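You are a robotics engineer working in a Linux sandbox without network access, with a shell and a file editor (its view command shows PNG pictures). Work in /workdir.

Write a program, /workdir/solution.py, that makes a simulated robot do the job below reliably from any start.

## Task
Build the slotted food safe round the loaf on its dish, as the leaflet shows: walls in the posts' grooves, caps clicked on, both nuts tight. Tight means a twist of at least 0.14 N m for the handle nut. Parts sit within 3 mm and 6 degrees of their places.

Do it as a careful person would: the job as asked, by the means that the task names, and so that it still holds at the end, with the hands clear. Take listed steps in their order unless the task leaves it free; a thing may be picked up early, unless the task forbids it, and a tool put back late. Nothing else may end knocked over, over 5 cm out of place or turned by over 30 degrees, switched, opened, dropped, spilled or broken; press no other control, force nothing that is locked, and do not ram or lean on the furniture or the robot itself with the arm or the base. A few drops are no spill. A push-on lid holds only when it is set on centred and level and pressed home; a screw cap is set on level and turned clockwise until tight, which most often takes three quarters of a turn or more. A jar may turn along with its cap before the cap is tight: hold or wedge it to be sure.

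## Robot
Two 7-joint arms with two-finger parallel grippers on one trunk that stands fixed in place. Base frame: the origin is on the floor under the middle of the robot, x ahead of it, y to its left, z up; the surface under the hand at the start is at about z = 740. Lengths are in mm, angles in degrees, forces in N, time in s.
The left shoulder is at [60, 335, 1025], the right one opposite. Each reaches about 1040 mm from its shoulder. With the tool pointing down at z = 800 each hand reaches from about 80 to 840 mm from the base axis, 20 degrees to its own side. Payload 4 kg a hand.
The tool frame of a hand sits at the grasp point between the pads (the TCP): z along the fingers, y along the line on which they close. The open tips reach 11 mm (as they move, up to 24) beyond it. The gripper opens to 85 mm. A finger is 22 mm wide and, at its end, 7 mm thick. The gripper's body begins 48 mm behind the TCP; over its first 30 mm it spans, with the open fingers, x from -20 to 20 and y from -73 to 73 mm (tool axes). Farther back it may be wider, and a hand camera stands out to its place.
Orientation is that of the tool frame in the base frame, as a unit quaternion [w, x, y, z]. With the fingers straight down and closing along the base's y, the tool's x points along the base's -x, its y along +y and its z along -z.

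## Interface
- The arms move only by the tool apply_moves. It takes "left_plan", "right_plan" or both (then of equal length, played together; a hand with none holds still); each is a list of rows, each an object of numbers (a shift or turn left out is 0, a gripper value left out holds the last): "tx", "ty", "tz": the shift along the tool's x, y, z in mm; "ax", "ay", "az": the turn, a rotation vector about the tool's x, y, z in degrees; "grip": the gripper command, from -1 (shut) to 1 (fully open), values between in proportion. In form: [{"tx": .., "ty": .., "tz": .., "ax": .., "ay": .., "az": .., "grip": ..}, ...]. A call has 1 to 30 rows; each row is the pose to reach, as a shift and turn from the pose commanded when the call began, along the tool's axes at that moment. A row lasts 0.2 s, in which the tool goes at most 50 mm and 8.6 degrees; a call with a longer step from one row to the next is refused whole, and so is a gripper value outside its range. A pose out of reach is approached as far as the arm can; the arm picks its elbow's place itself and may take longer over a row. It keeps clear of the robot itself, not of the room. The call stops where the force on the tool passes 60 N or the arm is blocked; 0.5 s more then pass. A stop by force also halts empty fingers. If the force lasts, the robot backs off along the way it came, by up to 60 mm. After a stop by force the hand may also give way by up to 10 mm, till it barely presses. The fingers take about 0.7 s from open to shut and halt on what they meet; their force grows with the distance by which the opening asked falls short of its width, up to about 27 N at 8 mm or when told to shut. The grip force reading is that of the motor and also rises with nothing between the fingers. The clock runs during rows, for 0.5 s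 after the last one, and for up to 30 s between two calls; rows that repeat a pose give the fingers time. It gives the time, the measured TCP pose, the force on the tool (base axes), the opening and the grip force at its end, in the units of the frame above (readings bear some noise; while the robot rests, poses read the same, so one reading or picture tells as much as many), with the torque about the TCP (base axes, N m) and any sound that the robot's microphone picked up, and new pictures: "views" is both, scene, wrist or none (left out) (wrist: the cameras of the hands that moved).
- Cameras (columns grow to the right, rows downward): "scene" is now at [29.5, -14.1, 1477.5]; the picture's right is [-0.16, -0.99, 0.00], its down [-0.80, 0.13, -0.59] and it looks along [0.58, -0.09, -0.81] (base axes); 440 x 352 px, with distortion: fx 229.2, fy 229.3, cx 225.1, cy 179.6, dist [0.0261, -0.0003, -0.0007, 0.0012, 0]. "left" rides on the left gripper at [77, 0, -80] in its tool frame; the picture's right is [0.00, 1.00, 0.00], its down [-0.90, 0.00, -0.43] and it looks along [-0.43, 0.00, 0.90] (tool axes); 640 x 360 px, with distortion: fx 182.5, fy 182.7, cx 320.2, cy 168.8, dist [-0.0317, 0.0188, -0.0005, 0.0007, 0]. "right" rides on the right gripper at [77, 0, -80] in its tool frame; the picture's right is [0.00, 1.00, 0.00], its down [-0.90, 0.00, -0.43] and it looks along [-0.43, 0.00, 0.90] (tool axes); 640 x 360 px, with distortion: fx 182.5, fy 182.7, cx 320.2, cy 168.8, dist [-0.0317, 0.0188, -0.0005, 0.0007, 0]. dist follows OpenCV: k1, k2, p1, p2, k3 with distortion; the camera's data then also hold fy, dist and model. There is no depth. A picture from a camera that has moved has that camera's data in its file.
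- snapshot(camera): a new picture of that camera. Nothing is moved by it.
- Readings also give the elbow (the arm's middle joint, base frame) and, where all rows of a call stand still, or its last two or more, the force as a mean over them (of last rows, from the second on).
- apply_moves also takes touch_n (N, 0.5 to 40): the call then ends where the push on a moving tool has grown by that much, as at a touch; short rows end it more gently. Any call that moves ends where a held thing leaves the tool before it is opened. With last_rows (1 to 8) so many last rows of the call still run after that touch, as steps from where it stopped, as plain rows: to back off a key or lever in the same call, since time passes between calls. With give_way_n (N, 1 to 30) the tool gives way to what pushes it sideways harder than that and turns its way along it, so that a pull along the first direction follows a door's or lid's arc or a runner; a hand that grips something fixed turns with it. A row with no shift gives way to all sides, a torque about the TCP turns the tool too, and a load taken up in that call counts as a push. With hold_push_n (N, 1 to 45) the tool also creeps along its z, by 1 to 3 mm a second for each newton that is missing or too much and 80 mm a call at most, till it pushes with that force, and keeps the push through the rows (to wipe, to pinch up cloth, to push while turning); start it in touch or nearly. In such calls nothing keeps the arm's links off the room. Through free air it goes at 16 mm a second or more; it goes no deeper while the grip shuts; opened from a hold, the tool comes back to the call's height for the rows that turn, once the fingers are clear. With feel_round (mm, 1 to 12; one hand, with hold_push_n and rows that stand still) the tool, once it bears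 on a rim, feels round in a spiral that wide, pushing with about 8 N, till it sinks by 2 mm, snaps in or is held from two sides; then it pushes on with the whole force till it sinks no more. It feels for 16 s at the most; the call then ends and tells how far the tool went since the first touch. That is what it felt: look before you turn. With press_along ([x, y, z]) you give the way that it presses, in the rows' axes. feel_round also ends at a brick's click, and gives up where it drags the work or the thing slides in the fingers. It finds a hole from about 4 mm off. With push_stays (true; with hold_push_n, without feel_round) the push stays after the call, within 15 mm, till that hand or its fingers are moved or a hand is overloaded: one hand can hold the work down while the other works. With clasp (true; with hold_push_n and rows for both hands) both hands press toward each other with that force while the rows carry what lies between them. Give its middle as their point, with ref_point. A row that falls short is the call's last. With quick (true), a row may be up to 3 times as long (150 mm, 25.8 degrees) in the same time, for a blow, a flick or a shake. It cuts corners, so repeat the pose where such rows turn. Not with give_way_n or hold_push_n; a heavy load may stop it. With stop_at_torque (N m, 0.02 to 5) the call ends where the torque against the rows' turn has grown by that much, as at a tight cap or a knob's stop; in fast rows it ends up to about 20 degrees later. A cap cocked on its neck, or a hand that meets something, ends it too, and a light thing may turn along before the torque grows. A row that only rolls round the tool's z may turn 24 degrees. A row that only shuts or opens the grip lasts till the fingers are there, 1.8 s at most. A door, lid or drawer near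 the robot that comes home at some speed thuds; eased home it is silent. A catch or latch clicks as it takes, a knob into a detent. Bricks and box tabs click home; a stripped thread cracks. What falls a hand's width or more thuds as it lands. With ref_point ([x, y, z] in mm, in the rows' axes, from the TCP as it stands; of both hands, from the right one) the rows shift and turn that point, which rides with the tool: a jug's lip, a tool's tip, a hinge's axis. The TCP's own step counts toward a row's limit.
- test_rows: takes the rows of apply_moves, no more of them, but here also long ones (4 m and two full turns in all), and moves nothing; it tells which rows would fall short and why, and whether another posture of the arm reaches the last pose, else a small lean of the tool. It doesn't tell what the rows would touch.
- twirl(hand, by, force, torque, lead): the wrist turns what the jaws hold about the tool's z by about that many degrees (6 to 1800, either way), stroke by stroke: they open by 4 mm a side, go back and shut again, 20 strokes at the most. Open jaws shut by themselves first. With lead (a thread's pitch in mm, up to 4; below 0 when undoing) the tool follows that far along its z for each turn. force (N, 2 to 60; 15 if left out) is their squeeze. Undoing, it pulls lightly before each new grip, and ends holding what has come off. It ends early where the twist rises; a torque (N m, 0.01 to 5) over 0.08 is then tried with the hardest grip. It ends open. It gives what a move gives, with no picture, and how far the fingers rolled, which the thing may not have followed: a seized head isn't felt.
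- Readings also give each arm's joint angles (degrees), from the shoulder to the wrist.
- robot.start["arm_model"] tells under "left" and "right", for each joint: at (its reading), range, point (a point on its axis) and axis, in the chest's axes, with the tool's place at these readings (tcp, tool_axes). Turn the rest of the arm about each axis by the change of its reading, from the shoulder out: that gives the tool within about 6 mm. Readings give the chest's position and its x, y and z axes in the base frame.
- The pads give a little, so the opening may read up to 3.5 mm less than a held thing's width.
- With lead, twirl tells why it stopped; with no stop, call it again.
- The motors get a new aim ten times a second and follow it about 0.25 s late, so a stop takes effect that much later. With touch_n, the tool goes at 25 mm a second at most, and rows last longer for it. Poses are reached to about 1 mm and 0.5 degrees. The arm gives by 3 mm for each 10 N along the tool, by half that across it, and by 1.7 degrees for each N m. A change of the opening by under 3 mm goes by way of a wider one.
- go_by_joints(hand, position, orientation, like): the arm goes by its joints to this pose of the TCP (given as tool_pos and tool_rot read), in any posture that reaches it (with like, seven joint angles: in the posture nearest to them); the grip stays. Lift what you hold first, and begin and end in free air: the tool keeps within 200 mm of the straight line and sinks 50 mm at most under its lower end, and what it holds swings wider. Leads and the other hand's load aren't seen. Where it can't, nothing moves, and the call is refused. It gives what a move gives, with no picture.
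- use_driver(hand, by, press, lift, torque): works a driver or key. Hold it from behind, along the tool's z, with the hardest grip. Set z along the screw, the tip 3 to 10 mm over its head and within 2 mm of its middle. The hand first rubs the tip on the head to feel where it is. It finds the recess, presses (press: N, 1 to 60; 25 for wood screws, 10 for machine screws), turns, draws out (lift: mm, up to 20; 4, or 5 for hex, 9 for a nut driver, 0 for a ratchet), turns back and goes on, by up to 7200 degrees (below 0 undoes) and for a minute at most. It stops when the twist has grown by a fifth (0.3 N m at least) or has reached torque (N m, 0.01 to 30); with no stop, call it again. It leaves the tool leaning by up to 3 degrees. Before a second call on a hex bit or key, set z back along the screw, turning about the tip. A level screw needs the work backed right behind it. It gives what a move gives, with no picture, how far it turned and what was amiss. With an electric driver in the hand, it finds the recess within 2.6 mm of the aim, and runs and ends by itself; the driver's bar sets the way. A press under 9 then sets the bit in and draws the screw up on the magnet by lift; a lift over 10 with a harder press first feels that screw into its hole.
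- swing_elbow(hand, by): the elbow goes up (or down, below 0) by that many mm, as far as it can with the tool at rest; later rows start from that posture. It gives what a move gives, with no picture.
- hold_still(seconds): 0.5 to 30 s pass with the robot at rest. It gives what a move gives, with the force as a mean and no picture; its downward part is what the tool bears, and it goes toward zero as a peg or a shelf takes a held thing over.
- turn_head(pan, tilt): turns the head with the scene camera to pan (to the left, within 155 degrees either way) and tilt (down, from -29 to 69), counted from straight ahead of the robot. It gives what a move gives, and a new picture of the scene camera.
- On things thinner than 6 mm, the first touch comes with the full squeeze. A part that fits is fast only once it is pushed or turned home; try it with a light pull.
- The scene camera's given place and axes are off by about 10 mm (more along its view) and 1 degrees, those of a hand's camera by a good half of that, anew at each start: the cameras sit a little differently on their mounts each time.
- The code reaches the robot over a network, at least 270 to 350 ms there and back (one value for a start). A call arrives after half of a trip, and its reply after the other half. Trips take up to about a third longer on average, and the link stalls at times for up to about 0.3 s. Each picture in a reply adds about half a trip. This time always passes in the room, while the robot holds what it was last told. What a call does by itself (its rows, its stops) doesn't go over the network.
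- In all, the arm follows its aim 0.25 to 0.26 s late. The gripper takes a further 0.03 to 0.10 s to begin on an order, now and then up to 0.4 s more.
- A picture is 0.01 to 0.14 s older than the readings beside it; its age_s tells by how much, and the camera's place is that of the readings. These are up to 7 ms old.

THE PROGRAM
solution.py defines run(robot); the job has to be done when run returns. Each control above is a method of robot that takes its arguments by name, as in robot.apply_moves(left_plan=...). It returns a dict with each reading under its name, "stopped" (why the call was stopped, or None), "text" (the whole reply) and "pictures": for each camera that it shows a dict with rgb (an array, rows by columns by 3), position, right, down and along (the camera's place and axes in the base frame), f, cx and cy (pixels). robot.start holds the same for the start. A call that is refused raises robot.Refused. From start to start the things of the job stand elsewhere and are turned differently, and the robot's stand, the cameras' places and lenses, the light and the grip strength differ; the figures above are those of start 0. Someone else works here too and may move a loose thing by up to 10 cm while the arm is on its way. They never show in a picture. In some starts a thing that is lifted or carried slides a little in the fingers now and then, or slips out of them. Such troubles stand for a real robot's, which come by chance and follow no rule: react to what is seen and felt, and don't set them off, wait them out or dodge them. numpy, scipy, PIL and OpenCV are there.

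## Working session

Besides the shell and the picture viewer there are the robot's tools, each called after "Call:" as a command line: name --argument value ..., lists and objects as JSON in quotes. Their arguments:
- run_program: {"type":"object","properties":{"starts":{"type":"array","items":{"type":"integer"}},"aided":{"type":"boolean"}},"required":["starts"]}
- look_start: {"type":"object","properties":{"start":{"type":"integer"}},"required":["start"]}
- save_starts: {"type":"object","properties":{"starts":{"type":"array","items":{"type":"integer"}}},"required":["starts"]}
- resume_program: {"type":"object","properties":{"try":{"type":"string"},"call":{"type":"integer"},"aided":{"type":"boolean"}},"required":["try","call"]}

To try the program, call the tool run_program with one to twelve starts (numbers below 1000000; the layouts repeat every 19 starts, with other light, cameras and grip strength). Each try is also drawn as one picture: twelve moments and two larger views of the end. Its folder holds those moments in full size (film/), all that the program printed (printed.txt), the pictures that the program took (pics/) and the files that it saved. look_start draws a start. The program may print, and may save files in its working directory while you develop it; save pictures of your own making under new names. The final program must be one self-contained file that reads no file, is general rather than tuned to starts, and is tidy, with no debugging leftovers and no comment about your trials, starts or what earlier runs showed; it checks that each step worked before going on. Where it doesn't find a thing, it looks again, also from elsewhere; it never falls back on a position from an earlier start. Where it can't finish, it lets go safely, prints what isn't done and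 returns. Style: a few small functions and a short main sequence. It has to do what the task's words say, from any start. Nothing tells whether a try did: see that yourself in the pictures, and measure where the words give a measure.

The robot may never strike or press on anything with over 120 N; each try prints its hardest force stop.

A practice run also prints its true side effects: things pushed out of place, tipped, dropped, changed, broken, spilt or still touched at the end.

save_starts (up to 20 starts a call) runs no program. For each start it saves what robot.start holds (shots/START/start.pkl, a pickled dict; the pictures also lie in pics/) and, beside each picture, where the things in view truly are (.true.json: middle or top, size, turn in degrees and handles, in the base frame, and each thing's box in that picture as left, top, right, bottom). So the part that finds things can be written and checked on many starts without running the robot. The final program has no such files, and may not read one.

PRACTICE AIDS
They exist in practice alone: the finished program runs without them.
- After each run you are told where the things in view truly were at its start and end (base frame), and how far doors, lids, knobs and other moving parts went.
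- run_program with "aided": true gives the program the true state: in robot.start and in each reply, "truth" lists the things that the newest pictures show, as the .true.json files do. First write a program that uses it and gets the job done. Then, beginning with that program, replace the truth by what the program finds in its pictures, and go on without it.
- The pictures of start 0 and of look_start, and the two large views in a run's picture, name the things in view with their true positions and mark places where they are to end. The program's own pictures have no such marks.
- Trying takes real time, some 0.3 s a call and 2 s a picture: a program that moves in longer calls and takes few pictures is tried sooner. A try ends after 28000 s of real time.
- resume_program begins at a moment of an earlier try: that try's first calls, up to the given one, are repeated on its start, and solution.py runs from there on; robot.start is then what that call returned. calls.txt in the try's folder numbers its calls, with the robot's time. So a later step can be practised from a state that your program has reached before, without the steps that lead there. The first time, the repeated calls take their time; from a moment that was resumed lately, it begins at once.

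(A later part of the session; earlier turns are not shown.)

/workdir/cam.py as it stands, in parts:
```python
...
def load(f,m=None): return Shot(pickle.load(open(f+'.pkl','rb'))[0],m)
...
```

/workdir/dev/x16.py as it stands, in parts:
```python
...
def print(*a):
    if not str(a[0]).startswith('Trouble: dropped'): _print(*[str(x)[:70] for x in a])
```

Call:
run_program --starts '[200,201,202,203,204,205,206,207,208,209,210,211]'

```text
start 200: the program ran to its end; ended at 1046 s after 396 calls; force stops 0; side effects: none; picture: runs/044_start200/film.png
truly, at the start (base frame, mm): cake dish middle [317.0, -230.0, 758.0], turned -14.0 degrees; carrot cake loaf middle [349.0, -479.0, 770.0], turned -68.0 degrees; corner post middle [337.0, 30.0, 792.0], turned -90.0 degrees; corner post middle [337.0, -28.0, 792.0], turned 180.0 degrees; corner post middle [337.0, -86.0, 792.0], turned 90.0 degrees; corner post middle [337.0, -144.0, 792.0], turned 0.0 degrees; slotted wall middle [319.0, 270.0, 792.0], turned -90.0 degrees; slotted wall middle [364.0, 270.0, 792.0], turned -90.0 degrees; slotted wall middle [409.0, 270.0, 792.0], turned -90.0 degrees; slotted wall middle [454.0, 270.0, 792.0], turned -90.0 degrees; slotted roof middle [535.0, -314.0, 761.0], turned 22.0 degrees; bow handle middle [537.0, 348.0, 776.0], turned -56.0 degrees; rod cap middle [509.0, 238.0, 758.0], turned 6.0 degrees; rod cap middle [404.0, 382.0, 748.0], turned -136.0 degrees; rod cap middle [683.0, 192.0, 748.0], turned 96.0 degrees; rod cap middle [713.0, 296.0, 748.0], turned -26.0 degrees
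truly, at the end (base frame, mm): carrot cake loaf middle [523.0, -62.0, 786.0], turned 90.0 degrees; corner post middle [447.0, 12.0, 804.0], turned -90.0 degrees; corner post middle [598.0, -137.0, 804.0], turned 90.0 degrees; corner post middle [448.0, -138.0, 804.0], turned 0.0 degrees; slotted wall middle [598.0, -62.0, 804.0], turned -90.0 degrees; slotted wall middle [523.0, -138.0, 804.0], turned 1.0 degrees; slotted wall middle [448.0, -63.0, 804.0], turned -89.0 degrees; slotted roof middle [523.0, -62.0, 858.0], turned 90.0 degrees; bow handle middle [522.0, -63.0, 877.0], turned -90.0 degrees; rod cap middle [448.0, -138.0, 859.0], turned 6.0 degrees; rod cap middle [598.0, -137.0, 859.0], turned -150.0 degrees; rod cap middle [597.0, 13.0, 859.0], turned 107.0 degrees; rod cap middle [447.0, 12.0, 859.0], turned -41.0 degrees; handle nut middle [523.0, 0.0, 863.0], turned -130.0 degrees; handle nut middle [522.0, -124.0, 863.0], turned -177.0 degrees
The safe is built, and both nuts are tight.

start 201: the program ran to its end; ended at 1057 s after 398 calls; force stops 0; side effects: none; picture: runs/044_start201/film.png
truly, at the start (base frame, mm): cake dish middle [306.0, -282.0, 758.0], turned -83.0 degrees; carrot cake loaf middle [314.0, -521.0, 768.0], turned 106.0 degrees; corner post middle [337.0, 30.0, 792.0], turned -90.0 degrees; corner post middle [337.0, -28.0, 792.0], turned 180.0 degrees; corner post middle [337.0, -86.0, 792.0], turned 90.0 degrees; corner post middle [337.0, -144.0, 792.0], turned 0.0 degrees; slotted wall middle [319.0, 270.0, 792.0], turned -90.0 degrees; slotted wall middle [364.0, 270.0, 792.0], turned -90.0 degrees; slotted wall middle [409.0, 270.0, 792.0], turned -90.0 degrees; slotted wall middle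 [454.0, 270.0, 792.0], turned -90.0 degrees; slotted roof middle [483.0, -418.0, 761.0], turned 107.0 degrees; bow handle middle [575.0, 205.0, 776.0], turned -85.0 degrees; rod cap middle [695.0, 266.0, 748.0], turned 102.0 degrees; rod cap middle [490.0, 150.0, 758.0], turned 101.0 degrees; rod cap middle [525.0, 168.0, 758.0], turned 11.0 degrees; rod cap middle [591.0, 308.0, 758.0], turned 133.0 degrees
truly, at the end (base frame, mm): cake dish middle [525.0, -68.0, 770.0], turned -90.0 degrees; carrot cake loaf middle [524.0, -69.0, 786.0], turned 90.0 degrees; corner post middle [448.0, 8.0, 804.0], turned -91.0 degrees; corner post middle [598.0, -143.0, 804.0], turned 89.0 degrees; corner post middle [448.0, -142.0, 804.0], turned 0.0 degrees; slotted wall middle [448.0, -67.0, 804.0], turned -90.0 degrees; slotted wall middle [599.0, -68.0, 804.0], turned -90.0 degrees; slotted wall middle [524.0, -142.0, 804.0], turned 180.0 degrees; slotted wall middle [523.0, 7.0, 804.0], turned 0.0 degrees; slotted roof middle [523.0, -67.0, 858.0], turned 89.0 degrees; bow handle middle [523.0, -68.0, 877.0], turned -91.0 degrees; rod cap middle [448.0, -142.0, 859.0], turned 56.0 degrees; rod cap middle [598.0, -143.0, 859.0], turned 102.0 degrees; rod cap middle [448.0, 8.0, 859.0], turned 42.0 degrees; rod cap middle [598.0, 7.0, 859.0], turned 119.0 degrees; handle nut middle [523.0, -129.0, 863.0], turned 173.0 degrees
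The safe is built, and both nuts are tight.

start 202: the program ran to its end; ended at 1106 s after 424 calls; force stops 0; side effects: none; picture: runs/044_start202/film.png
truly, at the start (base frame, mm): cake dish middle [372.0, -286.0, 758.0], turned -13.0 degrees; carrot cake loaf middle [333.0, -428.0, 770.0], turned -85.0 degrees; corner post middle [387.0, -20.0, 792.0], turned -90.0 degrees; corner post middle [387.0, -78.0, 792.0], turned -180.0 degrees; corner post middle [387.0, -136.0, 792.0], turned 90.0 degrees; corner post middle [387.0, -194.0, 792.0], turned 0.0 degrees; slotted wall middle [369.0, 220.0, 792.0], turned -90.0 degrees; slotted wall middle [414.0, 220.0, 792.0], turned -90.0 degrees; slotted wall middle [459.0, 220.0, 792.0], turned -90.0 degrees; slotted wall middle [504.0, 220.0, 792.0], turned -90.0 degrees; slotted roof middle [580.0, -396.0, 761.0], turned 2.0 degrees; bow handle middle [609.0, 309.0, 776.0], turned 16.0 degrees; rod cap middle [542.0, 105.0, 758.0], turned -133.0 degrees; rod cap middle [622.0, 43.0, 758.0], turned -90.0 degrees; rod cap middle [388.0, 64.0, 758.0], turned 77.0 degrees; rod cap middle [592.0, 243.0, 758.0], turned -62.0 degrees
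truly, at the end (base frame, mm): carrot cake loaf middle [573.0, -121.0, 786.0], turned 90.0 degrees; corner post middle [497.0, -45.0, 804.0], turned -90.0 degrees; corner post middle [647.0, -46.0, 804.0], turned 180.0 degrees; corner post middle [497.0, -195.0, 804.0], turned 1.0 degrees; slotted wall middle [648.0, -121.0, 804.0], turned -90.0 degrees; slotted wall middle [572.0, -45.0, 804.0], turned -180.0 degrees; slotted wall middle [497.0, -121.0, 804.0], turned -90.0 degrees; slotted roof middle [572.0, -120.0, 858.0], turned 90.0 degrees; bow handle middle [572.0, -121.0, 877.0], turned 90.0 degrees; rod cap middle [647.0, -196.0, 859.0], turned -133.0 degrees; rod cap middle [647.0, -46.0, 859.0], turned -75.0 degrees; rod cap middle [497.0, -196.0, 859.0], turned 78.0 degrees; rod cap middle [497.0, -46.0, 859.0], turned -78.0 degrees; handle nut middle [572.0, -182.0, 863.0], turned 16.0 degrees; handle nut middle [572.0, -58.0, 863.0], turned -84.0 degrees
The safe is built, and both nuts are tight.

start 203: the program ran to its end; ended at 1100 s after 420 calls; force stops 0; side effects: none; picture: runs/044_start203/film.png
truly, at the start (base frame, mm): cake dish middle [335.0, -258.0, 758.0], turned 65.0 degrees; carrot cake loaf middle [316.0, -447.0, 770.0], turned 85.0 degrees; corner post middle [337.0, 30.0, 792.0], turned -90.0 degrees; corner post middle [337.0, -28.0, 792.0], turned -180.0 degrees; corner post middle [337.0, -86.0, 792.0], turned 90.0 degrees; corner post middle [337.0, -144.0, 792.0], turned 0.0 degrees; slotted wall middle [319.0, 270.0, 792.0], turned -90.0 degrees; slotted wall middle [364.0, 270.0, 792.0], turned -90.0 degrees; slotted wall middle [409.0, 270.0, 792.0], turned -90.0 degrees; slotted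 wall middle [454.0, 270.0, 792.0], turned -90.0 degrees; slotted roof middle [532.0, -323.0, 761.0], turned -66.0 degrees; bow handle middle [511.0, 256.0, 776.0], turned 88.0 degrees; rod cap middle [624.0, 83.0, 758.0], turned -107.0 degrees; rod cap middle [396.0, 8.0, 758.0], turned 52.0 degrees; rod cap middle [662.0, 362.0, 748.0], turned 6.0 degrees; rod cap middle [552.0, 212.0, 758.0], turned -120.0 degrees
truly, at the end (base frame, mm): cake dish middle [524.0, -67.0, 770.0], turned -90.0 degrees; carrot cake loaf middle [523.0, -69.0, 786.0], turned -90.0 degrees; corner post middle [448.0, 7.0, 804.0], turned -90.0 degrees; corner post middle [448.0, -143.0, 804.0], turned -1.0 degrees; corner post middle [598.0, 7.0, 804.0], turned 180.0 degrees; slotted wall middle [449.0, -67.0, 804.0], turned 90.0 degrees; slotted wall middle [599.0, -68.0, 804.0], turned -90.0 degrees; slotted wall middle [523.0, 8.0, 804.0], turned 0.0 degrees; slotted roof middle [523.0, -68.0, 858.0], turned -91.0 degrees; bow handle middle [523.0, -69.0, 877.0], turned 90.0 degrees; rod cap middle [598.0, -143.0, 859.0], turned 8.0 degrees; rod cap middle [598.0, 7.0, 859.0], turned 5.0 degrees; rod cap middle [448.0, 7.0, 859.0], turned -165.0 degrees; handle nut middle [522.0, -130.0, 863.0], turned -117.0 degrees; handle nut middle [524.0, -6.0, 863.0], turned -8.0 degrees
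The safe is built, and both nuts are tight.

start 204: the program ran to its end; ended at 1080 s after 408 calls; force stops 0; side effects: none; picture: runs/044_start204/film.png
truly, at the start (base frame, mm): cake dish middle [347.0, -270.0, 758.0], turned -86.0 degrees; carrot cake loaf middle [360.0, -487.0, 770.0], turned 83.0 degrees; corner post middle [337.0, 30.0, 792.0], turned -90.0 degrees; corner post middle [337.0, -28.0, 792.0], turned 180.0 degrees; corner post middle [337.0, -86.0, 792.0], turned 90.0 degrees; corner post middle [337.0, -144.0, 792.0], turned 0.0 degrees; slotted wall middle [319.0, 270.0, 792.0], turned -90.0 degrees; slotted wall middle [364.0, 270.0, 792.0], turned -90.0 degrees; slotted wall middle [409.0, 270.0, 792.0], turned -90.0 degrees; slotted wall middle [454.0, 270.0, 792.0], turned -90.0 degrees; slotted roof middle [537.0, -305.0, 761.0], turned -87.0 degrees; bow handle middle [531.0, 293.0, 776.0], turned 113.0 degrees; rod cap middle [705.0, 208.0, 748.0], turned -31.0 degrees; rod cap middle [617.0, 387.0, 748.0], turned 107.0 degrees; rod cap middle [341.0, 103.0, 758.0], turned -107.0 degrees; rod cap middle [378.0, 120.0, 758.0], turned -27.0 degrees
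truly, at the end (base frame, mm): cake dish middle [522.0, -69.0, 770.0], turned -90.0 degrees; carrot cake loaf middle [523.0, -69.0, 786.0], turned -90.0 degrees; corner post middle [447.0, 5.0, 804.0], turned -90.0 degrees; corner post middle [598.0, -145.0, 804.0], turned 90.0 degrees; corner post middle [448.0, -145.0, 804.0], turned 0.0 degrees; slotted wall middle [598.0, -69.0, 804.0], turned -90.0 degrees; slotted wall middle [523.0, -145.0, 804.0], turned 0.0 degrees; slotted wall middle [522.0, 5.0, 804.0], turned 0.0 degrees; slotted wall middle [448.0, -70.0, 804.0], turned -90.0 degrees; slotted roof middle [523.0, -70.0, 858.0], turned -90.0 degrees; bow handle middle [524.0, -71.0, 877.0], turned 90.0 degrees; rod cap middle [448.0, -145.0, 859.0], turned -31.0 degrees; rod cap middle [598.0, 5.0, 859.0], turned 107.0 degrees; rod cap middle [598.0, -145.0, 859.0], turned -107.0 degrees; rod cap middle [448.0, 5.0, 859.0], turned -27.0 degrees; handle nut middle [523.0, -8.0, 863.0], turned 33.0 degrees
The safe is built, and both nuts are tight.

start 205: the program ran to its end; ended at 1103 s after 422 calls; force stops 0; side effects: none; picture: runs/044_start205/film.png
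truly, at the start (base frame, mm): cake dish middle [321.0, -243.0, 758.0], turned -135.0 degrees; carrot cake loaf middle [356.0, -515.0, 769.0], turned 89.0 degrees; corner post middle [337.0, 30.0, 792.0], turned -90.0 degrees; corner post middle [337.0, -28.0, 792.0], turned -180.0 degrees; corner post middle [337.0, -86.0, 792.0], turned 90.0 degrees; corner post middle [337.0, -144.0, 792.0], turned 0.0 degrees; slotted wall middle [319.0, 270.0, 792.0], turned -90.0 degrees; slotted wall middle [364.0, 270.0, 792.0], turned -90.0 degrees; slotted wall middle [409.0, 270.0, 792.0], turned -90.0 degrees; slotted wall middle [454.0, 270.0, 792.0], turned -90.0 degrees; slotted roof middle [525.0, -404.0, 761.0], turned 4.0 degrees; bow handle middle [384.0, 3.0, 776.0], turned -82.0 degrees; rod cap middle [424.0, 139.0, 758.0], turned 123.0 degrees; rod cap middle [280.0, 200.0, 758.0], turned 109.0 degrees; rod cap middle [527.0, 170.0, 758.0], turned -158.0 degrees; rod cap middle [647.0, 354.0, 758.0], turned 179.0 degrees
truly, at the end (base frame, mm): cake dish middle [524.0, -70.0, 770.0], turned 90.0 degrees; carrot cake loaf middle [524.0, -70.0, 786.0], turned 90.0 degrees; corner post middle [450.0, 6.0, 804.0], turned -89.0 degrees; corner post middle [449.0, -144.0, 804.0], turned 0.0 degrees; corner post middle [600.0, 5.0, 804.0], turned 179.0 degrees; slotted wall middle [600.0, -70.0, 804.0], turned -90.0 degrees; slotted wall middle [524.0, 6.0, 804.0], turned 0.0 degrees; slotted wall middle [450.0, -70.0, 804.0], turned -90.0 degrees; slotted roof middle [524.0, -70.0, 858.0], turned -91.0 degrees; bow handle middle [525.0, -70.0, 877.0], turned -91.0 degrees; rod cap middle [450.0, 5.0, 859.0], turned 108.0 degrees; rod cap middle [599.0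, -145.0, 859.0], turned 123.0 degrees; rod cap middle [600.0, 5.0, 859.0], turned -158.0 degrees; rod cap middle [449.0, -145.0, 859.0], turned 163.0 degrees; handle nut middle [525.0, -8.0, 863.0], turned -98.0 degrees; handle nut middle [523.0, -132.0, 863.0], turned 164.0 degrees
The safe is built, and both nuts are tight.

start 206: the program ran to its end; ended at 1123 s after 433 calls; force stops 0; side effects: none; picture: runs/044_start206/film.png
truly, at the start (base frame, mm): cake dish middle [347.0, -270.0, 758.0], turned -86.0 degrees; carrot cake loaf middle [316.0, -371.0, 770.0], turned 2.0 degrees; corner post middle [337.0, 30.0, 792.0], turned -90.0 degrees; corner post middle [337.0, -28.0, 792.0], turned 180.0 degrees; corner post middle [337.0, -86.0, 792.0], turned 90.0 degrees; corner post middle [337.0, -144.0, 792.0], turned 0.0 degrees; slotted wall middle [319.0, 270.0, 792.0], turned -90.0 degrees; slotted wall middle [364.0, 270.0, 792.0], turned -90.0 degrees; slotted wall middle [409.0, 270.0, 792.0], turned -90.0 degrees; slotted wall middle [454.0, 270.0, 792.0], turned -90.0 degrees; slotted roof middle [533.0, -422.0, 761.0], turned 51.0 degrees; bow handle middle [510.0, 346.0, 776.0], turned 61.0 degrees; rod cap middle [706.0, 287.0, 748.0], turned 26.0 degrees; rod cap middle [493.0, 233.0, 758.0], turned -115.0 degrees; rod cap middle [308.0, 67.0, 758.0], turned 28.0 degrees; rod cap middle [636.0, -184.0, 758.0], turned -3.0 degrees
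truly, at the end (base frame, mm): cake dish middle [518.0, -69.0, 770.0], turned -90.0 degrees; carrot cake loaf middle [519.0, -70.0, 786.0], turned 90.0 degrees; corner post middle [444.0, 6.0, 804.0], turned -91.0 degrees; corner post middle [593.0, -145.0, 804.0], turned 91.0 degrees; corner post middle [443.0, -144.0, 804.0], turned -1.0 degrees; slotted wall middle [593.0, -70.0, 804.0], turned -91.0 degrees; slotted wall middle [517.0, -145.0, 804.0], turned -1.0 degrees; slotted wall middle [520.0, 6.0, 804.0], turned -1.0 degrees; slotted wall middle [443.0, -69.0, 804.0], turned -91.0 degrees; slotted roof middle [519.0, -69.0, 858.0], turned 89.0 degrees; bow handle middle [518.0, -70.0, 877.0], turned 89.0 degrees; rod cap middle [595.0, 4.0, 859.0], turned 11.0 degrees; rod cap middle [445.0, 6.0, 859.0], turned -55.0 degrees; rod cap middle [593.0, -146.0, 859.0], turned 26.0 degrees; rod cap middle [443.0, -144.0, 859.0], turned 72.0 degrees; handle nut middle [520.0, -7.0, 863.0], turned 7.0 degrees
Trouble: the fingers missed the dish
Trouble: the dish is not where it was seen
The safe is built, and both nuts are tight.

start 207: the program ran to its end; ended at 1038 s after 398 calls; force stops 0; side effects: none; picture: runs/044_start207/film.png
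truly, at the start (base frame, mm): cake dish middle [329.0, -189.0, 758.0], turned -50.0 degrees; carrot cake loaf middle [371.0, -417.0, 770.0], turned 84.0 degrees; corner post middle [337.0, 80.0, 792.0], turned -90.0 degrees; corner post middle [337.0, 22.0, 792.0], turned -180.0 degrees; corner post middle [337.0, -36.0, 792.0], turned 90.0 degrees; corner post middle [337.0, -94.0, 792.0], turned 0.0 degrees; slotted wall middle [319.0, 320.0, 792.0], turned -90.0 degrees; slotted wall middle [364.0, 320.0, 792.0], turned -90.0 degrees; slotted wall middle [409.0, 320.0, 792.0], turned -90.0 degrees; slotted wall middle [454.0, 320.0, 792.0], turned -90.0 degrees; slotted roof middle [537.0, -255.0, 761.0], turned -87.0 degrees; bow handle middle [390.0, 57.0, 776.0], turned 90.0 degrees; rod cap middle [442.0, 223.0, 758.0], turned 16.0 degrees; rod cap middle [520.0, 104.0, 758.0], turned -49.0 degrees; rod cap middle [643.0, 442.0, 748.0], turned -82.0 degrees; rod cap middle [583.0, 333.0, 758.0], turned 176.0 degrees
truly, at the end (base frame, mm): carrot cake loaf middle [522.0, -17.0, 786.0], turned -91.0 degrees; corner post middle [449.0, 60.0, 804.0], turned -90.0 degrees; corner post middle [599.0, 57.0, 804.0], turned 179.0 degrees; corner post middle [447.0, -91.0, 804.0], turned 0.0 degrees; slotted wall middle [598.0, -18.0, 804.0], turned 89.0 degrees; slotted wall middle [448.0, -16.0, 804.0], turned -91.0 degrees; slotted wall middle [524.0, 58.0, 804.0], turned -1.0 degrees; slotted roof middle [523.0, -16.0, 858.0], turned -91.0 degrees; bow handle middle [523.0, -17.0, 877.0], turned -91.0 degrees; rod cap middle [449.0, 59.0, 859.0], turned -34.0 degrees; rod cap middle [599.0, 57.0, 859.0], turned -83.0 degrees; rod cap middle [446.0,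 -91.0, 859.0], turned 160.0 degrees; handle nut middle [521.0, -78.0, 863.0], turned 122.0 degrees; handle nut middle [524.0, 46.0, 863.0], turned -35.0 degrees
The safe is built, and both nuts are tight.

start 208: the program ran to its end; ended at 1074 s after 408 calls; force stops 0; side effects: none; picture: runs/044_start208/film.png
truly, at the start (base frame, mm): cake dish middle [297.0, -290.0, 758.0], turned -70.0 degrees; carrot cake loaf middle [245.0, -439.0, 770.0], turned -99.0 degrees; corner post middle [287.0, -20.0, 792.0], turned -90.0 degrees; corner post middle [287.0, -78.0, 792.0], turned -180.0 degrees; corner post middle [287.0, -136.0, 792.0], turned 90.0 degrees; corner post middle [287.0, -194.0, 792.0], turned 0.0 degrees; slotted wall middle [269.0, 220.0, 792.0], turned -90.0 degrees; slotted wall middle [314.0, 220.0, 792.0], turned -90.0 degrees; slotted wall middle [359.0, 220.0, 792.0], turned -90.0 degrees; slotted wall middle [404.0, 220.0, 792.0], turned -90.0 degrees; slotted roof middle [487.0, -355.0, 761.0], turned -87.0 degrees; bow handle middle [493.0, 150.0, 776.0], turned -65.0 degrees; rod cap middle [561.0, 49.0, 758.0], turned -80.0 degrees; rod cap middle [472.0, -4.0, 758.0], turned -42.0 degrees; rod cap middle [299.0, 70.0, 758.0], turned -136.0 degrees; rod cap middle [257.0, 97.0, 758.0], turned -103.0 degrees
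truly, at the end (base frame, mm): cake dish middle [472.0, -118.0, 770.0], turned -90.0 degrees; carrot cake loaf middle [472.0, -119.0, 786.0], turned 91.0 degrees; corner post middle [396.0, -44.0, 804.0], turned -89.0 degrees; corner post middle [546.0, -44.0, 804.0], turned -180.0 degrees; corner post middle [546.0, -194.0, 804.0], turned 90.0 degrees; corner post middle [397.0, -194.0, 804.0], turned 0.0 degrees; slotted wall middle [471.0, -193.0, 804.0], turned -180.0 degrees; slotted wall middle [471.0, -43.0, 804.0], turned -180.0 degrees; slotted wall middle [546.0, -119.0, 804.0], turned -90.0 degrees; slotted wall middle [397.0, -119.0, 804.0], turned 90.0 degrees; slotted roof middle [472.0, -119.0, 858.0], turned -90.0 degrees; bow handle middle [471.0, -120.0, 877.0], turned -90.0 degrees; rod cap middle [546.0, -44.0, 859.0], turned -80.0 degrees; rod cap middle [546.0, -194.0, 859.0], turned -42.0 degrees; rod cap middle [396.0, -194.0, 859.0], turned -136.0 degrees; rod cap middle [396.0, -44.0, 859.0], turned -102.0 degrees
Trouble: the cap is not where it was seen
The safe is built, and both nuts are tight.

start 209: the program ran to its end; ended at 1115 s after 427 calls; force stops 0; side effects: none; picture: runs/044_start209/film.png
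truly, at the start (base frame, mm): cake dish middle [427.0, -325.0, 758.0], turned 8.0 degrees; carrot cake loaf middle [422.0, -490.0, 770.0], turned -82.0 degrees; corner post middle [437.0, -70.0, 792.0], turned -90.0 degrees; corner post middle [437.0, -128.0, 792.0], turned -180.0 degrees; corner post middle [437.0, -186.0, 792.0], turned 90.0 degrees; corner post middle [437.0, -244.0, 792.0], turned 0.0 degrees; slotted wall middle [419.0, 170.0, 792.0], turned -90.0 degrees; slotted wall middle [464.0, 170.0, 792.0], turned -90.0 degrees; slotted wall middle [509.0, 170.0, 792.0], turned -90.0 degrees; slotted wall middle [554.0, 170.0, 792.0], turned -90.0 degrees; slotted roof middle [637.0, -405.0, 761.0], turned -87.0 degrees; bow handle middle [626.0, 277.0, 773.0], turned 49.0 degrees; rod cap middle [596.0, -39.0, 758.0], turned 55.0 degrees; rod cap middle [482.0, 57.0, 758.0], turned 16.0 degrees; rod cap middle [591.0, 174.0, 758.0], turned 60.0 degrees; rod cap middle [710.0, -36.0, 758.0], turned 142.0 degrees
truly, at the end (base frame, mm): cake dish middle [621.0, -170.0, 770.0], turned 89.0 degrees; carrot cake loaf middle [622.0, -169.0, 786.0], turned -90.0 degrees; corner post middle [546.0, -95.0, 804.0], turned -90.0 degrees; corner post middle [546.0, -245.0, 804.0], turned -1.0 degrees; corner post middle [696.0, -246.0, 804.0], turned 90.0 degrees; slotted wall middle [621.0, -246.0, 804.0], turned 180.0 degrees; slotted wall middle [546.0, -170.0, 804.0], turned -90.0 degrees; slotted wall middle [696.0, -171.0, 804.0], turned -90.0 degrees; slotted roof middle [622.0, -171.0, 858.0], turned -91.0 degrees; bow handle middle [622.0, -172.0, 877.0], turned 89.0 degrees; rod cap middle [696.0, -246.0, 859.0], turned 56.0 degrees; rod cap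 middle [546.0, -245.0, 859.0], turned 1.0 degrees; rod cap middle [547.0, -95.0, 859.0], turned 73.0 degrees; rod cap middle [697.0, -96.0, 859.0], turned 163.0 degrees; handle nut middle [621.0, -233.0, 863.0], turned 93.0 degrees; handle nut middle [622.0, -109.0, 863.0], turned 18.0 degrees
The safe is built, and both nuts are tight.

start 210: the program ran to its end; ended at 1070 s after 400 calls; force stops 0; side effects: none; picture: runs/044_start210/film.png
truly, at the start (base frame, mm): cake dish middle [337.0, -253.0, 758.0], turned 154.0 degrees; carrot cake loaf middle [283.0, -446.0, 770.0], turned -83.0 degrees; corner post middle [337.0, 30.0, 792.0], turned -90.0 degrees; corner post middle [337.0, -28.0, 792.0], turned -180.0 degrees; corner post middle [337.0, -86.0, 792.0], turned 90.0 degrees; corner post middle [337.0, -144.0, 792.0], turned 0.0 degrees; slotted wall middle [319.0, 270.0, 792.0], turned -90.0 degrees; slotted wall middle [364.0, 270.0, 792.0], turned -90.0 degrees; slotted wall middle [409.0, 270.0, 792.0], turned -90.0 degrees; slotted wall middle [454.0, 270.0, 792.0], turned -90.0 degrees; slotted roof middle [537.0, -305.0, 761.0], turned -87.0 degrees; bow handle middle [633.0, 372.0, 773.0], turned -178.0 degrees; rod cap middle [488.0, 144.0, 758.0], turned 169.0 degrees; rod cap middle [617.0, 53.0, 758.0], turned 158.0 degrees; rod cap middle [692.0, 319.0, 748.0], turned 68.0 degrees; rod cap middle [421.0, 387.0, 748.0], turned 170.0 degrees
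truly, at the end (base frame, mm): cake dish middle [524.0, -69.0, 770.0], turned 90.0 degrees; carrot cake loaf middle [525.0, -68.0, 786.0], turned 90.0 degrees; corner post middle [450.0, 6.0, 804.0], turned -89.0 degrees; corner post middle [449.0, -144.0, 804.0], turned -1.0 degrees; slotted wall middle [601.0, -71.0, 804.0], turned -91.0 degrees; slotted wall middle [525.0, -145.0, 804.0], turned 180.0 degrees; slotted wall middle [450.0, -69.0, 804.0], turned -91.0 degrees; slotted roof middle [524.0, -69.0, 858.0], turned -91.0 degrees; bow handle middle [525.0, -70.0, 877.0], turned -91.0 degrees; rod cap middle [599.0, -146.0, 859.0], turned 167.0 degrees; rod cap middle [451.0, 6.0, 859.0], turned 99.0 degrees; rod cap middle [601.0, 4.0, 859.0], turned 53.0 degrees; rod cap middle [449.0, -144.0, 859.0], turned 168.0 degrees; handle nut middle [523.0, -131.0, 863.0], turned 36.0 degrees; handle nut middle [525.0, -8.0, 863.0], turned 179.0 degrees
The safe is built, and both nuts are tight.

start 211: the program ran to its end; ended at 1256 s after 462 calls; force stops 0; side effects: none; picture: runs/044_start211/film.png
truly, at the start (base frame, mm): cake dish middle [407.0, -234.0, 758.0], turned -105.0 degrees; carrot cake loaf middle [374.0, -435.0, 770.0], turned -122.0 degrees; corner post middle [387.0, 30.0, 792.0], turned -90.0 degrees; corner post middle [387.0, -28.0, 792.0], turned -180.0 degrees; corner post middle [387.0, -86.0, 792.0], turned 90.0 degrees; corner post middle [387.0, -144.0, 792.0], turned 0.0 degrees; slotted wall middle [369.0, 270.0, 792.0], turned -90.0 degrees; slotted wall middle [414.0, 270.0, 792.0], turned -90.0 degrees; slotted wall middle [459.0, 270.0, 792.0], turned -90.0 degrees; slotted wall middle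 [504.0, 270.0, 792.0], turned -90.0 degrees; slotted roof middle [598.0, -415.0, 761.0], turned -161.0 degrees; bow handle middle [549.0, 166.0, 776.0], turned 174.0 degrees; rod cap middle [730.0, 280.0, 748.0], turned -87.0 degrees; rod cap middle [714.0, 355.0, 748.0], turned -95.0 degrees; rod cap middle [739.0, 199.0, 748.0], turned -65.0 degrees; rod cap middle [435.0, 27.0, 758.0], turned -179.0 degrees
truly, at the end (base frame, mm): cake dish middle [571.0, -68.0, 770.0], turned -90.0 degrees; carrot cake loaf middle [570.0, -69.0, 786.0], turned -89.0 degrees; corner post middle [495.0, 9.0, 804.0], turned -90.0 degrees; corner post middle [645.0, -142.0, 804.0], turned 90.0 degrees; corner post middle [495.0, -141.0, 804.0], turned 0.0 degrees; slotted wall middle [646.0, -67.0, 804.0], turned -90.0 degrees; slotted wall middle [570.0, -142.0, 804.0], turned 180.0 degrees; slotted wall middle [495.0, -67.0, 804.0], turned -90.0 degrees; slotted wall middle [571.0, 9.0, 804.0], turned 0.0 degrees; slotted roof middle [570.0, -67.0, 858.0], turned -91.0 degrees; bow handle middle [570.0, -67.0, 877.0], turned -91.0 degrees; rod cap middle [645.0, -142.0, 859.0], turned -2.0 degrees; rod cap middle [646.0, 8.0, 859.0], turned -97.0 degrees; rod cap middle [495.0, -141.0, 859.0], turned -66.0 degrees; rod cap middle [496.0, 9.0, 859.0], turned -173.0 degrees; handle nut middle [571.0, -5.0, 863.0], turned -64.0 degrees
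Trouble: the fingers missed the cap
Trouble: the cap is not where it was seen
The safe is built, and both nuts are tight.
```

```bash
cd /workdir && cp solution.py solution_044.py && mkdir -p dev_044 && cp dev/[a-h]_*.py dev_044/ && cat endpic.py tq.sh; ls runs/044_start208 runs/044_start208/film; tail -22 runs/044_start208/calls.txt | cut -c1-260
```

```text
import cv2,numpy as np,glob,sys
ims=[]
for r in sys.argv[1:]:
    fs=sorted(glob.glob(f'/workdir/runs/{r}/pics/*_[lr]*.png')); a=np.ascontiguousarray(cv2.imread(fs[-1])[::-1,::-1][60:,120:520])
    b=cv2.imread(sorted(glob.glob(f'/workdir/runs/{r}/film/*'))[-1]); b=cv2.imread(f'/workdir/runs/{r}/film.png')[400:600,995:1245]
    im=np.hstack([a,cv2.resize(b,(375,300),interpolation=cv2.INTER_CUBIC)]); cv2.putText(im,r[4:],(5,22),0,.7,(0,255,255),2); ims.append(im)
if len(ims)%2: ims.append(ims[0]*0)
cv2.imwrite('/workdir/v/a.png',np.vstack([np.hstack(ims[i:i+2]) for i in range(0,len(ims),2)]))
#!/bin/bash
r=${1:-$(ls /workdir/runs | tail -1)}
awk '/^TIGHTEN/{printf "\nnut: "; on=1} on&&/apply . 2  /{match($0,/M \[[^]]*\]/); s=substr($0,RSTART+3,RLENGTH-4); n=split(s,a," "); printf "%s ", a[n]} on&&/stop_at_torque/{printf ($0~/stopped/?"S ":".")} on&&/fit nut/{match($0,/at \[[^]]*\]/); printf "%s ", substr($0,RSTART,RLENGTH)}' /workdir/runs/$r/log.txt; echo
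runs/044_start208:
calls.txt
film
film.png
pics
printed.txt
solution.py

runs/044_start208/film:
00_0s.png
01_45s.png
02_96s.png
03_144s.png
04_186s.png
05_261s.png
06_327s.png
07_461s.png
08_576s.png
09_796s.png
10_949s.png
11_1074s.png
387 949.6 s snapshot
388 952.9 s apply_moves
389 963.3 s apply_moves
390 974.4 s apply_moves
391 985.3 s apply_moves
392 996.7 s apply_moves
393 1007.8 s apply_moves
394 1019.3 s apply_moves
395 1030.6 s apply_moves
396 1039.3 s apply_moves
397 1048.2 s apply_moves
398 1057.3 s apply_moves
399 1059.5 s apply_moves
400 1060.8 s apply_moves
401 1061.9 s apply_moves
402 1063.1 s apply_moves
403 1064.4 s apply_moves
404 1065.6 s apply_moves
405 1067.5 s apply_moves
406 1069.2 s apply_moves
407 1069.5 s snapshot
408 1074.1 s apply_moves
```

```bash
cd /workdir && python3 endpic.py 044_start{200,201,202,203,204,205,206,207,208,209,210,211}; ls runs/044_start208/pics | tail -4; cat runs/044_start208/pics/$(ls runs/044_start208/pics | grep json | tail -1) | head -c 900; for s in runs/044_start2*; do echo -n "$(basename $s) "; cat $s/printed.txt | tr '\n' '|'; echo; done | cut -c1-200
```

```text
436_right.json
436_right.png
458_right.json
458_right.png
{"position": [455.0, -106.0, 1009.4], "right": [0.9779, 0.2095, 0.0024], "down": [0.1879, -0.882, 0.4321], "along": [0.0926, -0.4221, -0.9019], "f": 182.5, "cx": 320.2, "cy": 168.8, "fy": 182.7, "dist": [-0.0317, 0.0188, -0.0005, 0.0007, 0], "model": "radial", "age_s": 0.034}044_start200 The safe is built, and both nuts are tight.|
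044_start201 The safe is built, and both nuts are tight.|
044_start202 The safe is built, and both nuts are tight.|
044_start203 The safe is built, and both nuts are tight.|
044_start204 The safe is built, and both nuts are tight.|
044_start205 The safe is built, and both nuts are tight.|
044_start206 Trouble: the fingers missed the dish|Trouble: the dish is not where it was seen|The safe is built, and both nuts are tight.|
044_start207 The safe is built, and both nuts are tight.|
044_start208 Trouble: the cap is not where it was seen|The safe is built, and both nuts are tight.|
044_start209 The safe is built, and both nuts are tight.|
044_start210 The safe is built, and both nuts are tight.|
044_start211 Trouble: the fingers missed the cap|Trouble: the cap is not where it was seen|The safe is built, and both nuts are tight.|
```

View /workdir/v/a.png

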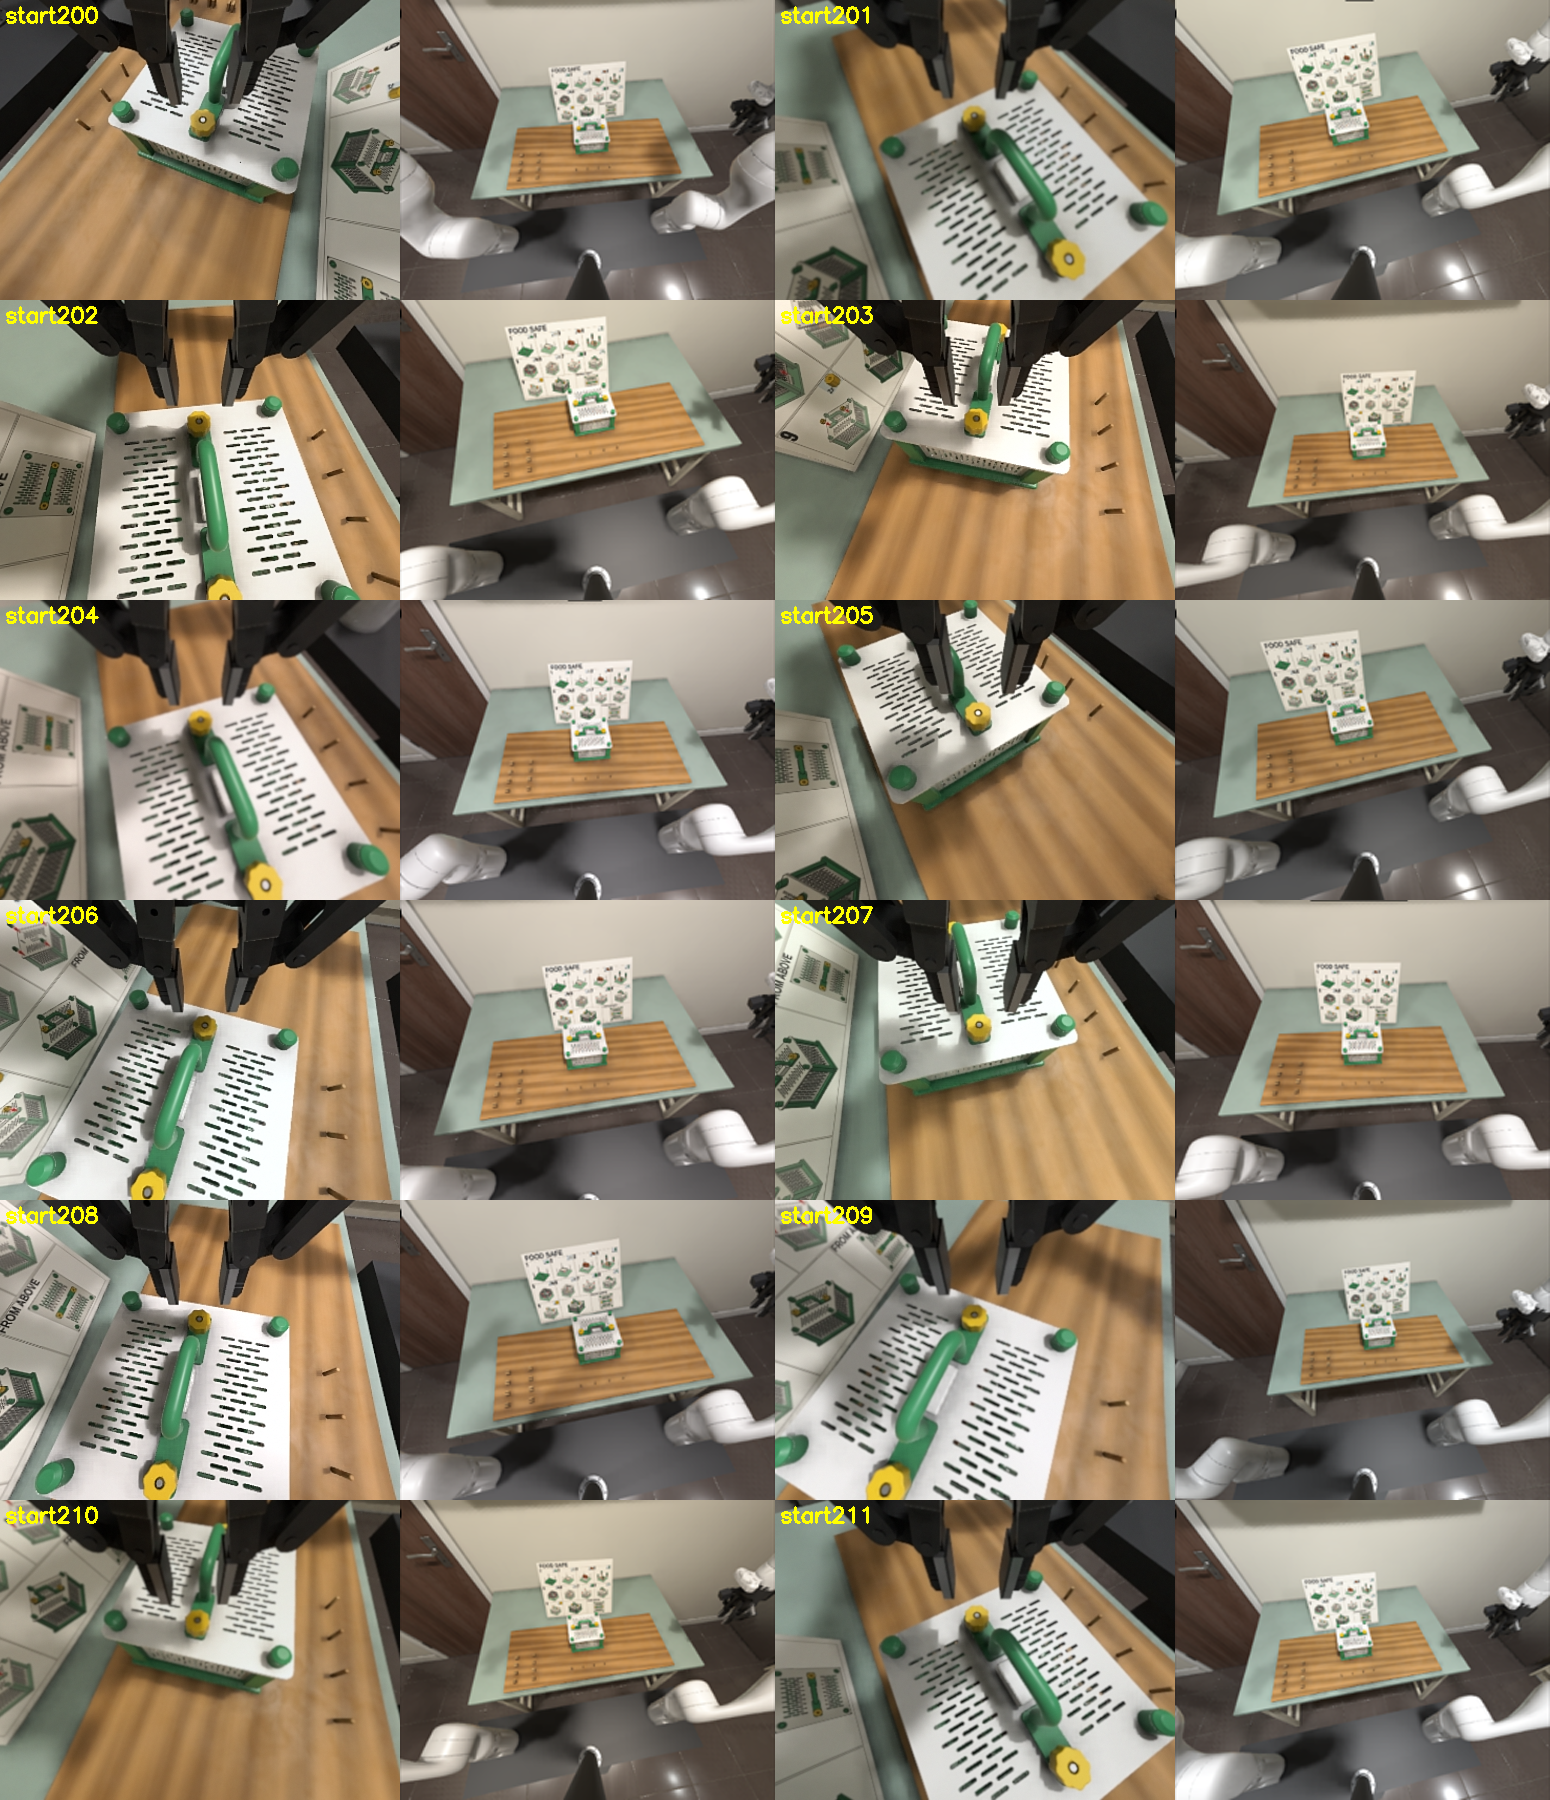

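```bash
cd /workdir && for s in 206 208 211; do echo $s; python3 - <<EOF
import glob,json
fs=sorted(glob.glob('runs/044_start$s/pics/*_[lr]*.json'))
print(' '.join(f"{f.split('/')[-1][:5]}:{[round(v) for v in json.load(open(f))['position']]}".replace(' ','') for f in (fs[13:34] if $s==206 else fs[-48:-12])))
EOF
done
```

```text
206
034_l:[620,320,1130] 037_l:[385,-280,904] 039_l:[313,-350,906] 049_r:[535,6,1058] 051_r:[599,-70,1059] 054_r:[449,-44,1060] 059_l:[312,-281,904] 061_l:[392,-340,904] 068_r:[534,6,1059] 071_r:[598,-70,1060] 073_r:[450,-44,1061] 076_r:[275,-244,999] 078_r:[361,-194,999] 080_r:[424,-270,1000] 087_l:[451,-247,905] 089_l:[386,-324,906] 096_l:[483,-148,989] 098_l:[484,-147,894] 105_l:[481,-148,919] 109_r:[330,-296,927] 111_r:[397,-370,928]
208
238_l:[396,-95,974] 240_l:[547,-93,973] 246_l:[546,-97,974] 249_r:[546,-142,973] 251_r:[563,-344,907] 253_r:[484,-282,906] 263_r:[472,-61,998] 268_r:[471,-62,1014] 271_r:[484,59,903] 273_r:[558,125,903] 279_r:[548,34,985] 284_r:[546,33,1004] 287_r:[183,117,904] 289_r:[266,174,903] 296_r:[396,32,985] 301_r:[397,33,1004] 304_r:[375,84,905] 306_r:[297,146,903] 309_r:[466,-42,1058] 311_r:[395,-108,1060] 313_r:[547,-103,1060] 315_r:[373,86,1000] 317_r:[297,147,1001] 319_r:[328,-2,1000] 322_r:[548,-9,977] 324_r:[496,72,963] 333_r:[546,-98,967] 338_r:[546,-98,985] 341_r:[230,168,902] 343_r:[314,223,903] 350_r:[396,-118,984] 354_r:[396,-119,1005] 356_r:[555,193,933] 358_r:[461,220,934] 366_r:[471,-43,1024] 371_r:[471,-44,1036]
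211
263_r:[629,-18,1061] 265_r:[629,-117,1060] 267_r:[483,86,933] 269_r:[384,86,904] 272_r:[520,-9,1060] 275_r:[619,-8,1061] 277_r:[637,-105,1060] 280_l:[449,-50,998] 282_l:[513,27,998] 284_l:[364,0,999] 288_l:[783,337,892] 290_l:[795,238,892] 303_l:[751,124,892] 305_l:[811,200,937] 312_l:[549,-142,998] 318_l:[549,-142,1019] 320_l:[591,33,978] 322_l:[549,125,962] 332_r:[496,104,966] 337_r:[496,102,987] 340_l:[730,280,896] 342_l:[790,358,896] 355_l:[402,-174,903] 357_l:[466,-250,902] 365_l:[701,7,998] 370_l:[700,7,1018] 372_l:[464,67,898] 374_l:[366,82,898] 387_r:[299,143,900] 389_r:[391,184,901] 396_r:[644,-65,985] 402_r:[646,-64,1004] 404_r:[566,240,934] 406_r:[622,158,934] 413_r:[572,-27,1046] 418_r:[571,-26,1055]
```

```bash
cd /workdir && python3 - <<'EOF'
import cv2,numpy as np,glob
ims=[]
for s,ns in ((206,(39,49,59,80)),(208,(273,289,304,317)),(211,(267,269,277,284))):
    for n in ns:
        f=glob.glob(f'runs/044_start{s}/pics/{n:03d}_*.png')[0]; im=np.ascontiguousarray(cv2.imread(f)[::-1,::-1][:,80:560]); cv2.putText(im,f'{s}/{n}',(5,22),0,.7,(0,255,255),2); ims.append(im)
cv2.imwrite('v/a.png',np.vstack([np.hstack(ims[i:i+4]) for i in range(0,12,4)]))
EOF
python3 - <<'EOF'
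import glob,json
fs=sorted(glob.glob('/workdir/runs/044_start211/pics/*_[lr]*.json'))
print(' '.join(f"{f.split('/')[-1][:5]}:{[round(v) for v in json.load(open(f))['position']]}".replace(' ','') for f in fs[-54:-46]))
EOF
```

```text
238_r:[670,-390,905] 244_r:[571,8,987] 250_r:[570,9,1001] 252_r:[492,79,933] 254_r:[394,93,919] 261_r:[532,-1,1060] 263_r:[629,-18,1061] 265_r:[629,-117,1060]
```

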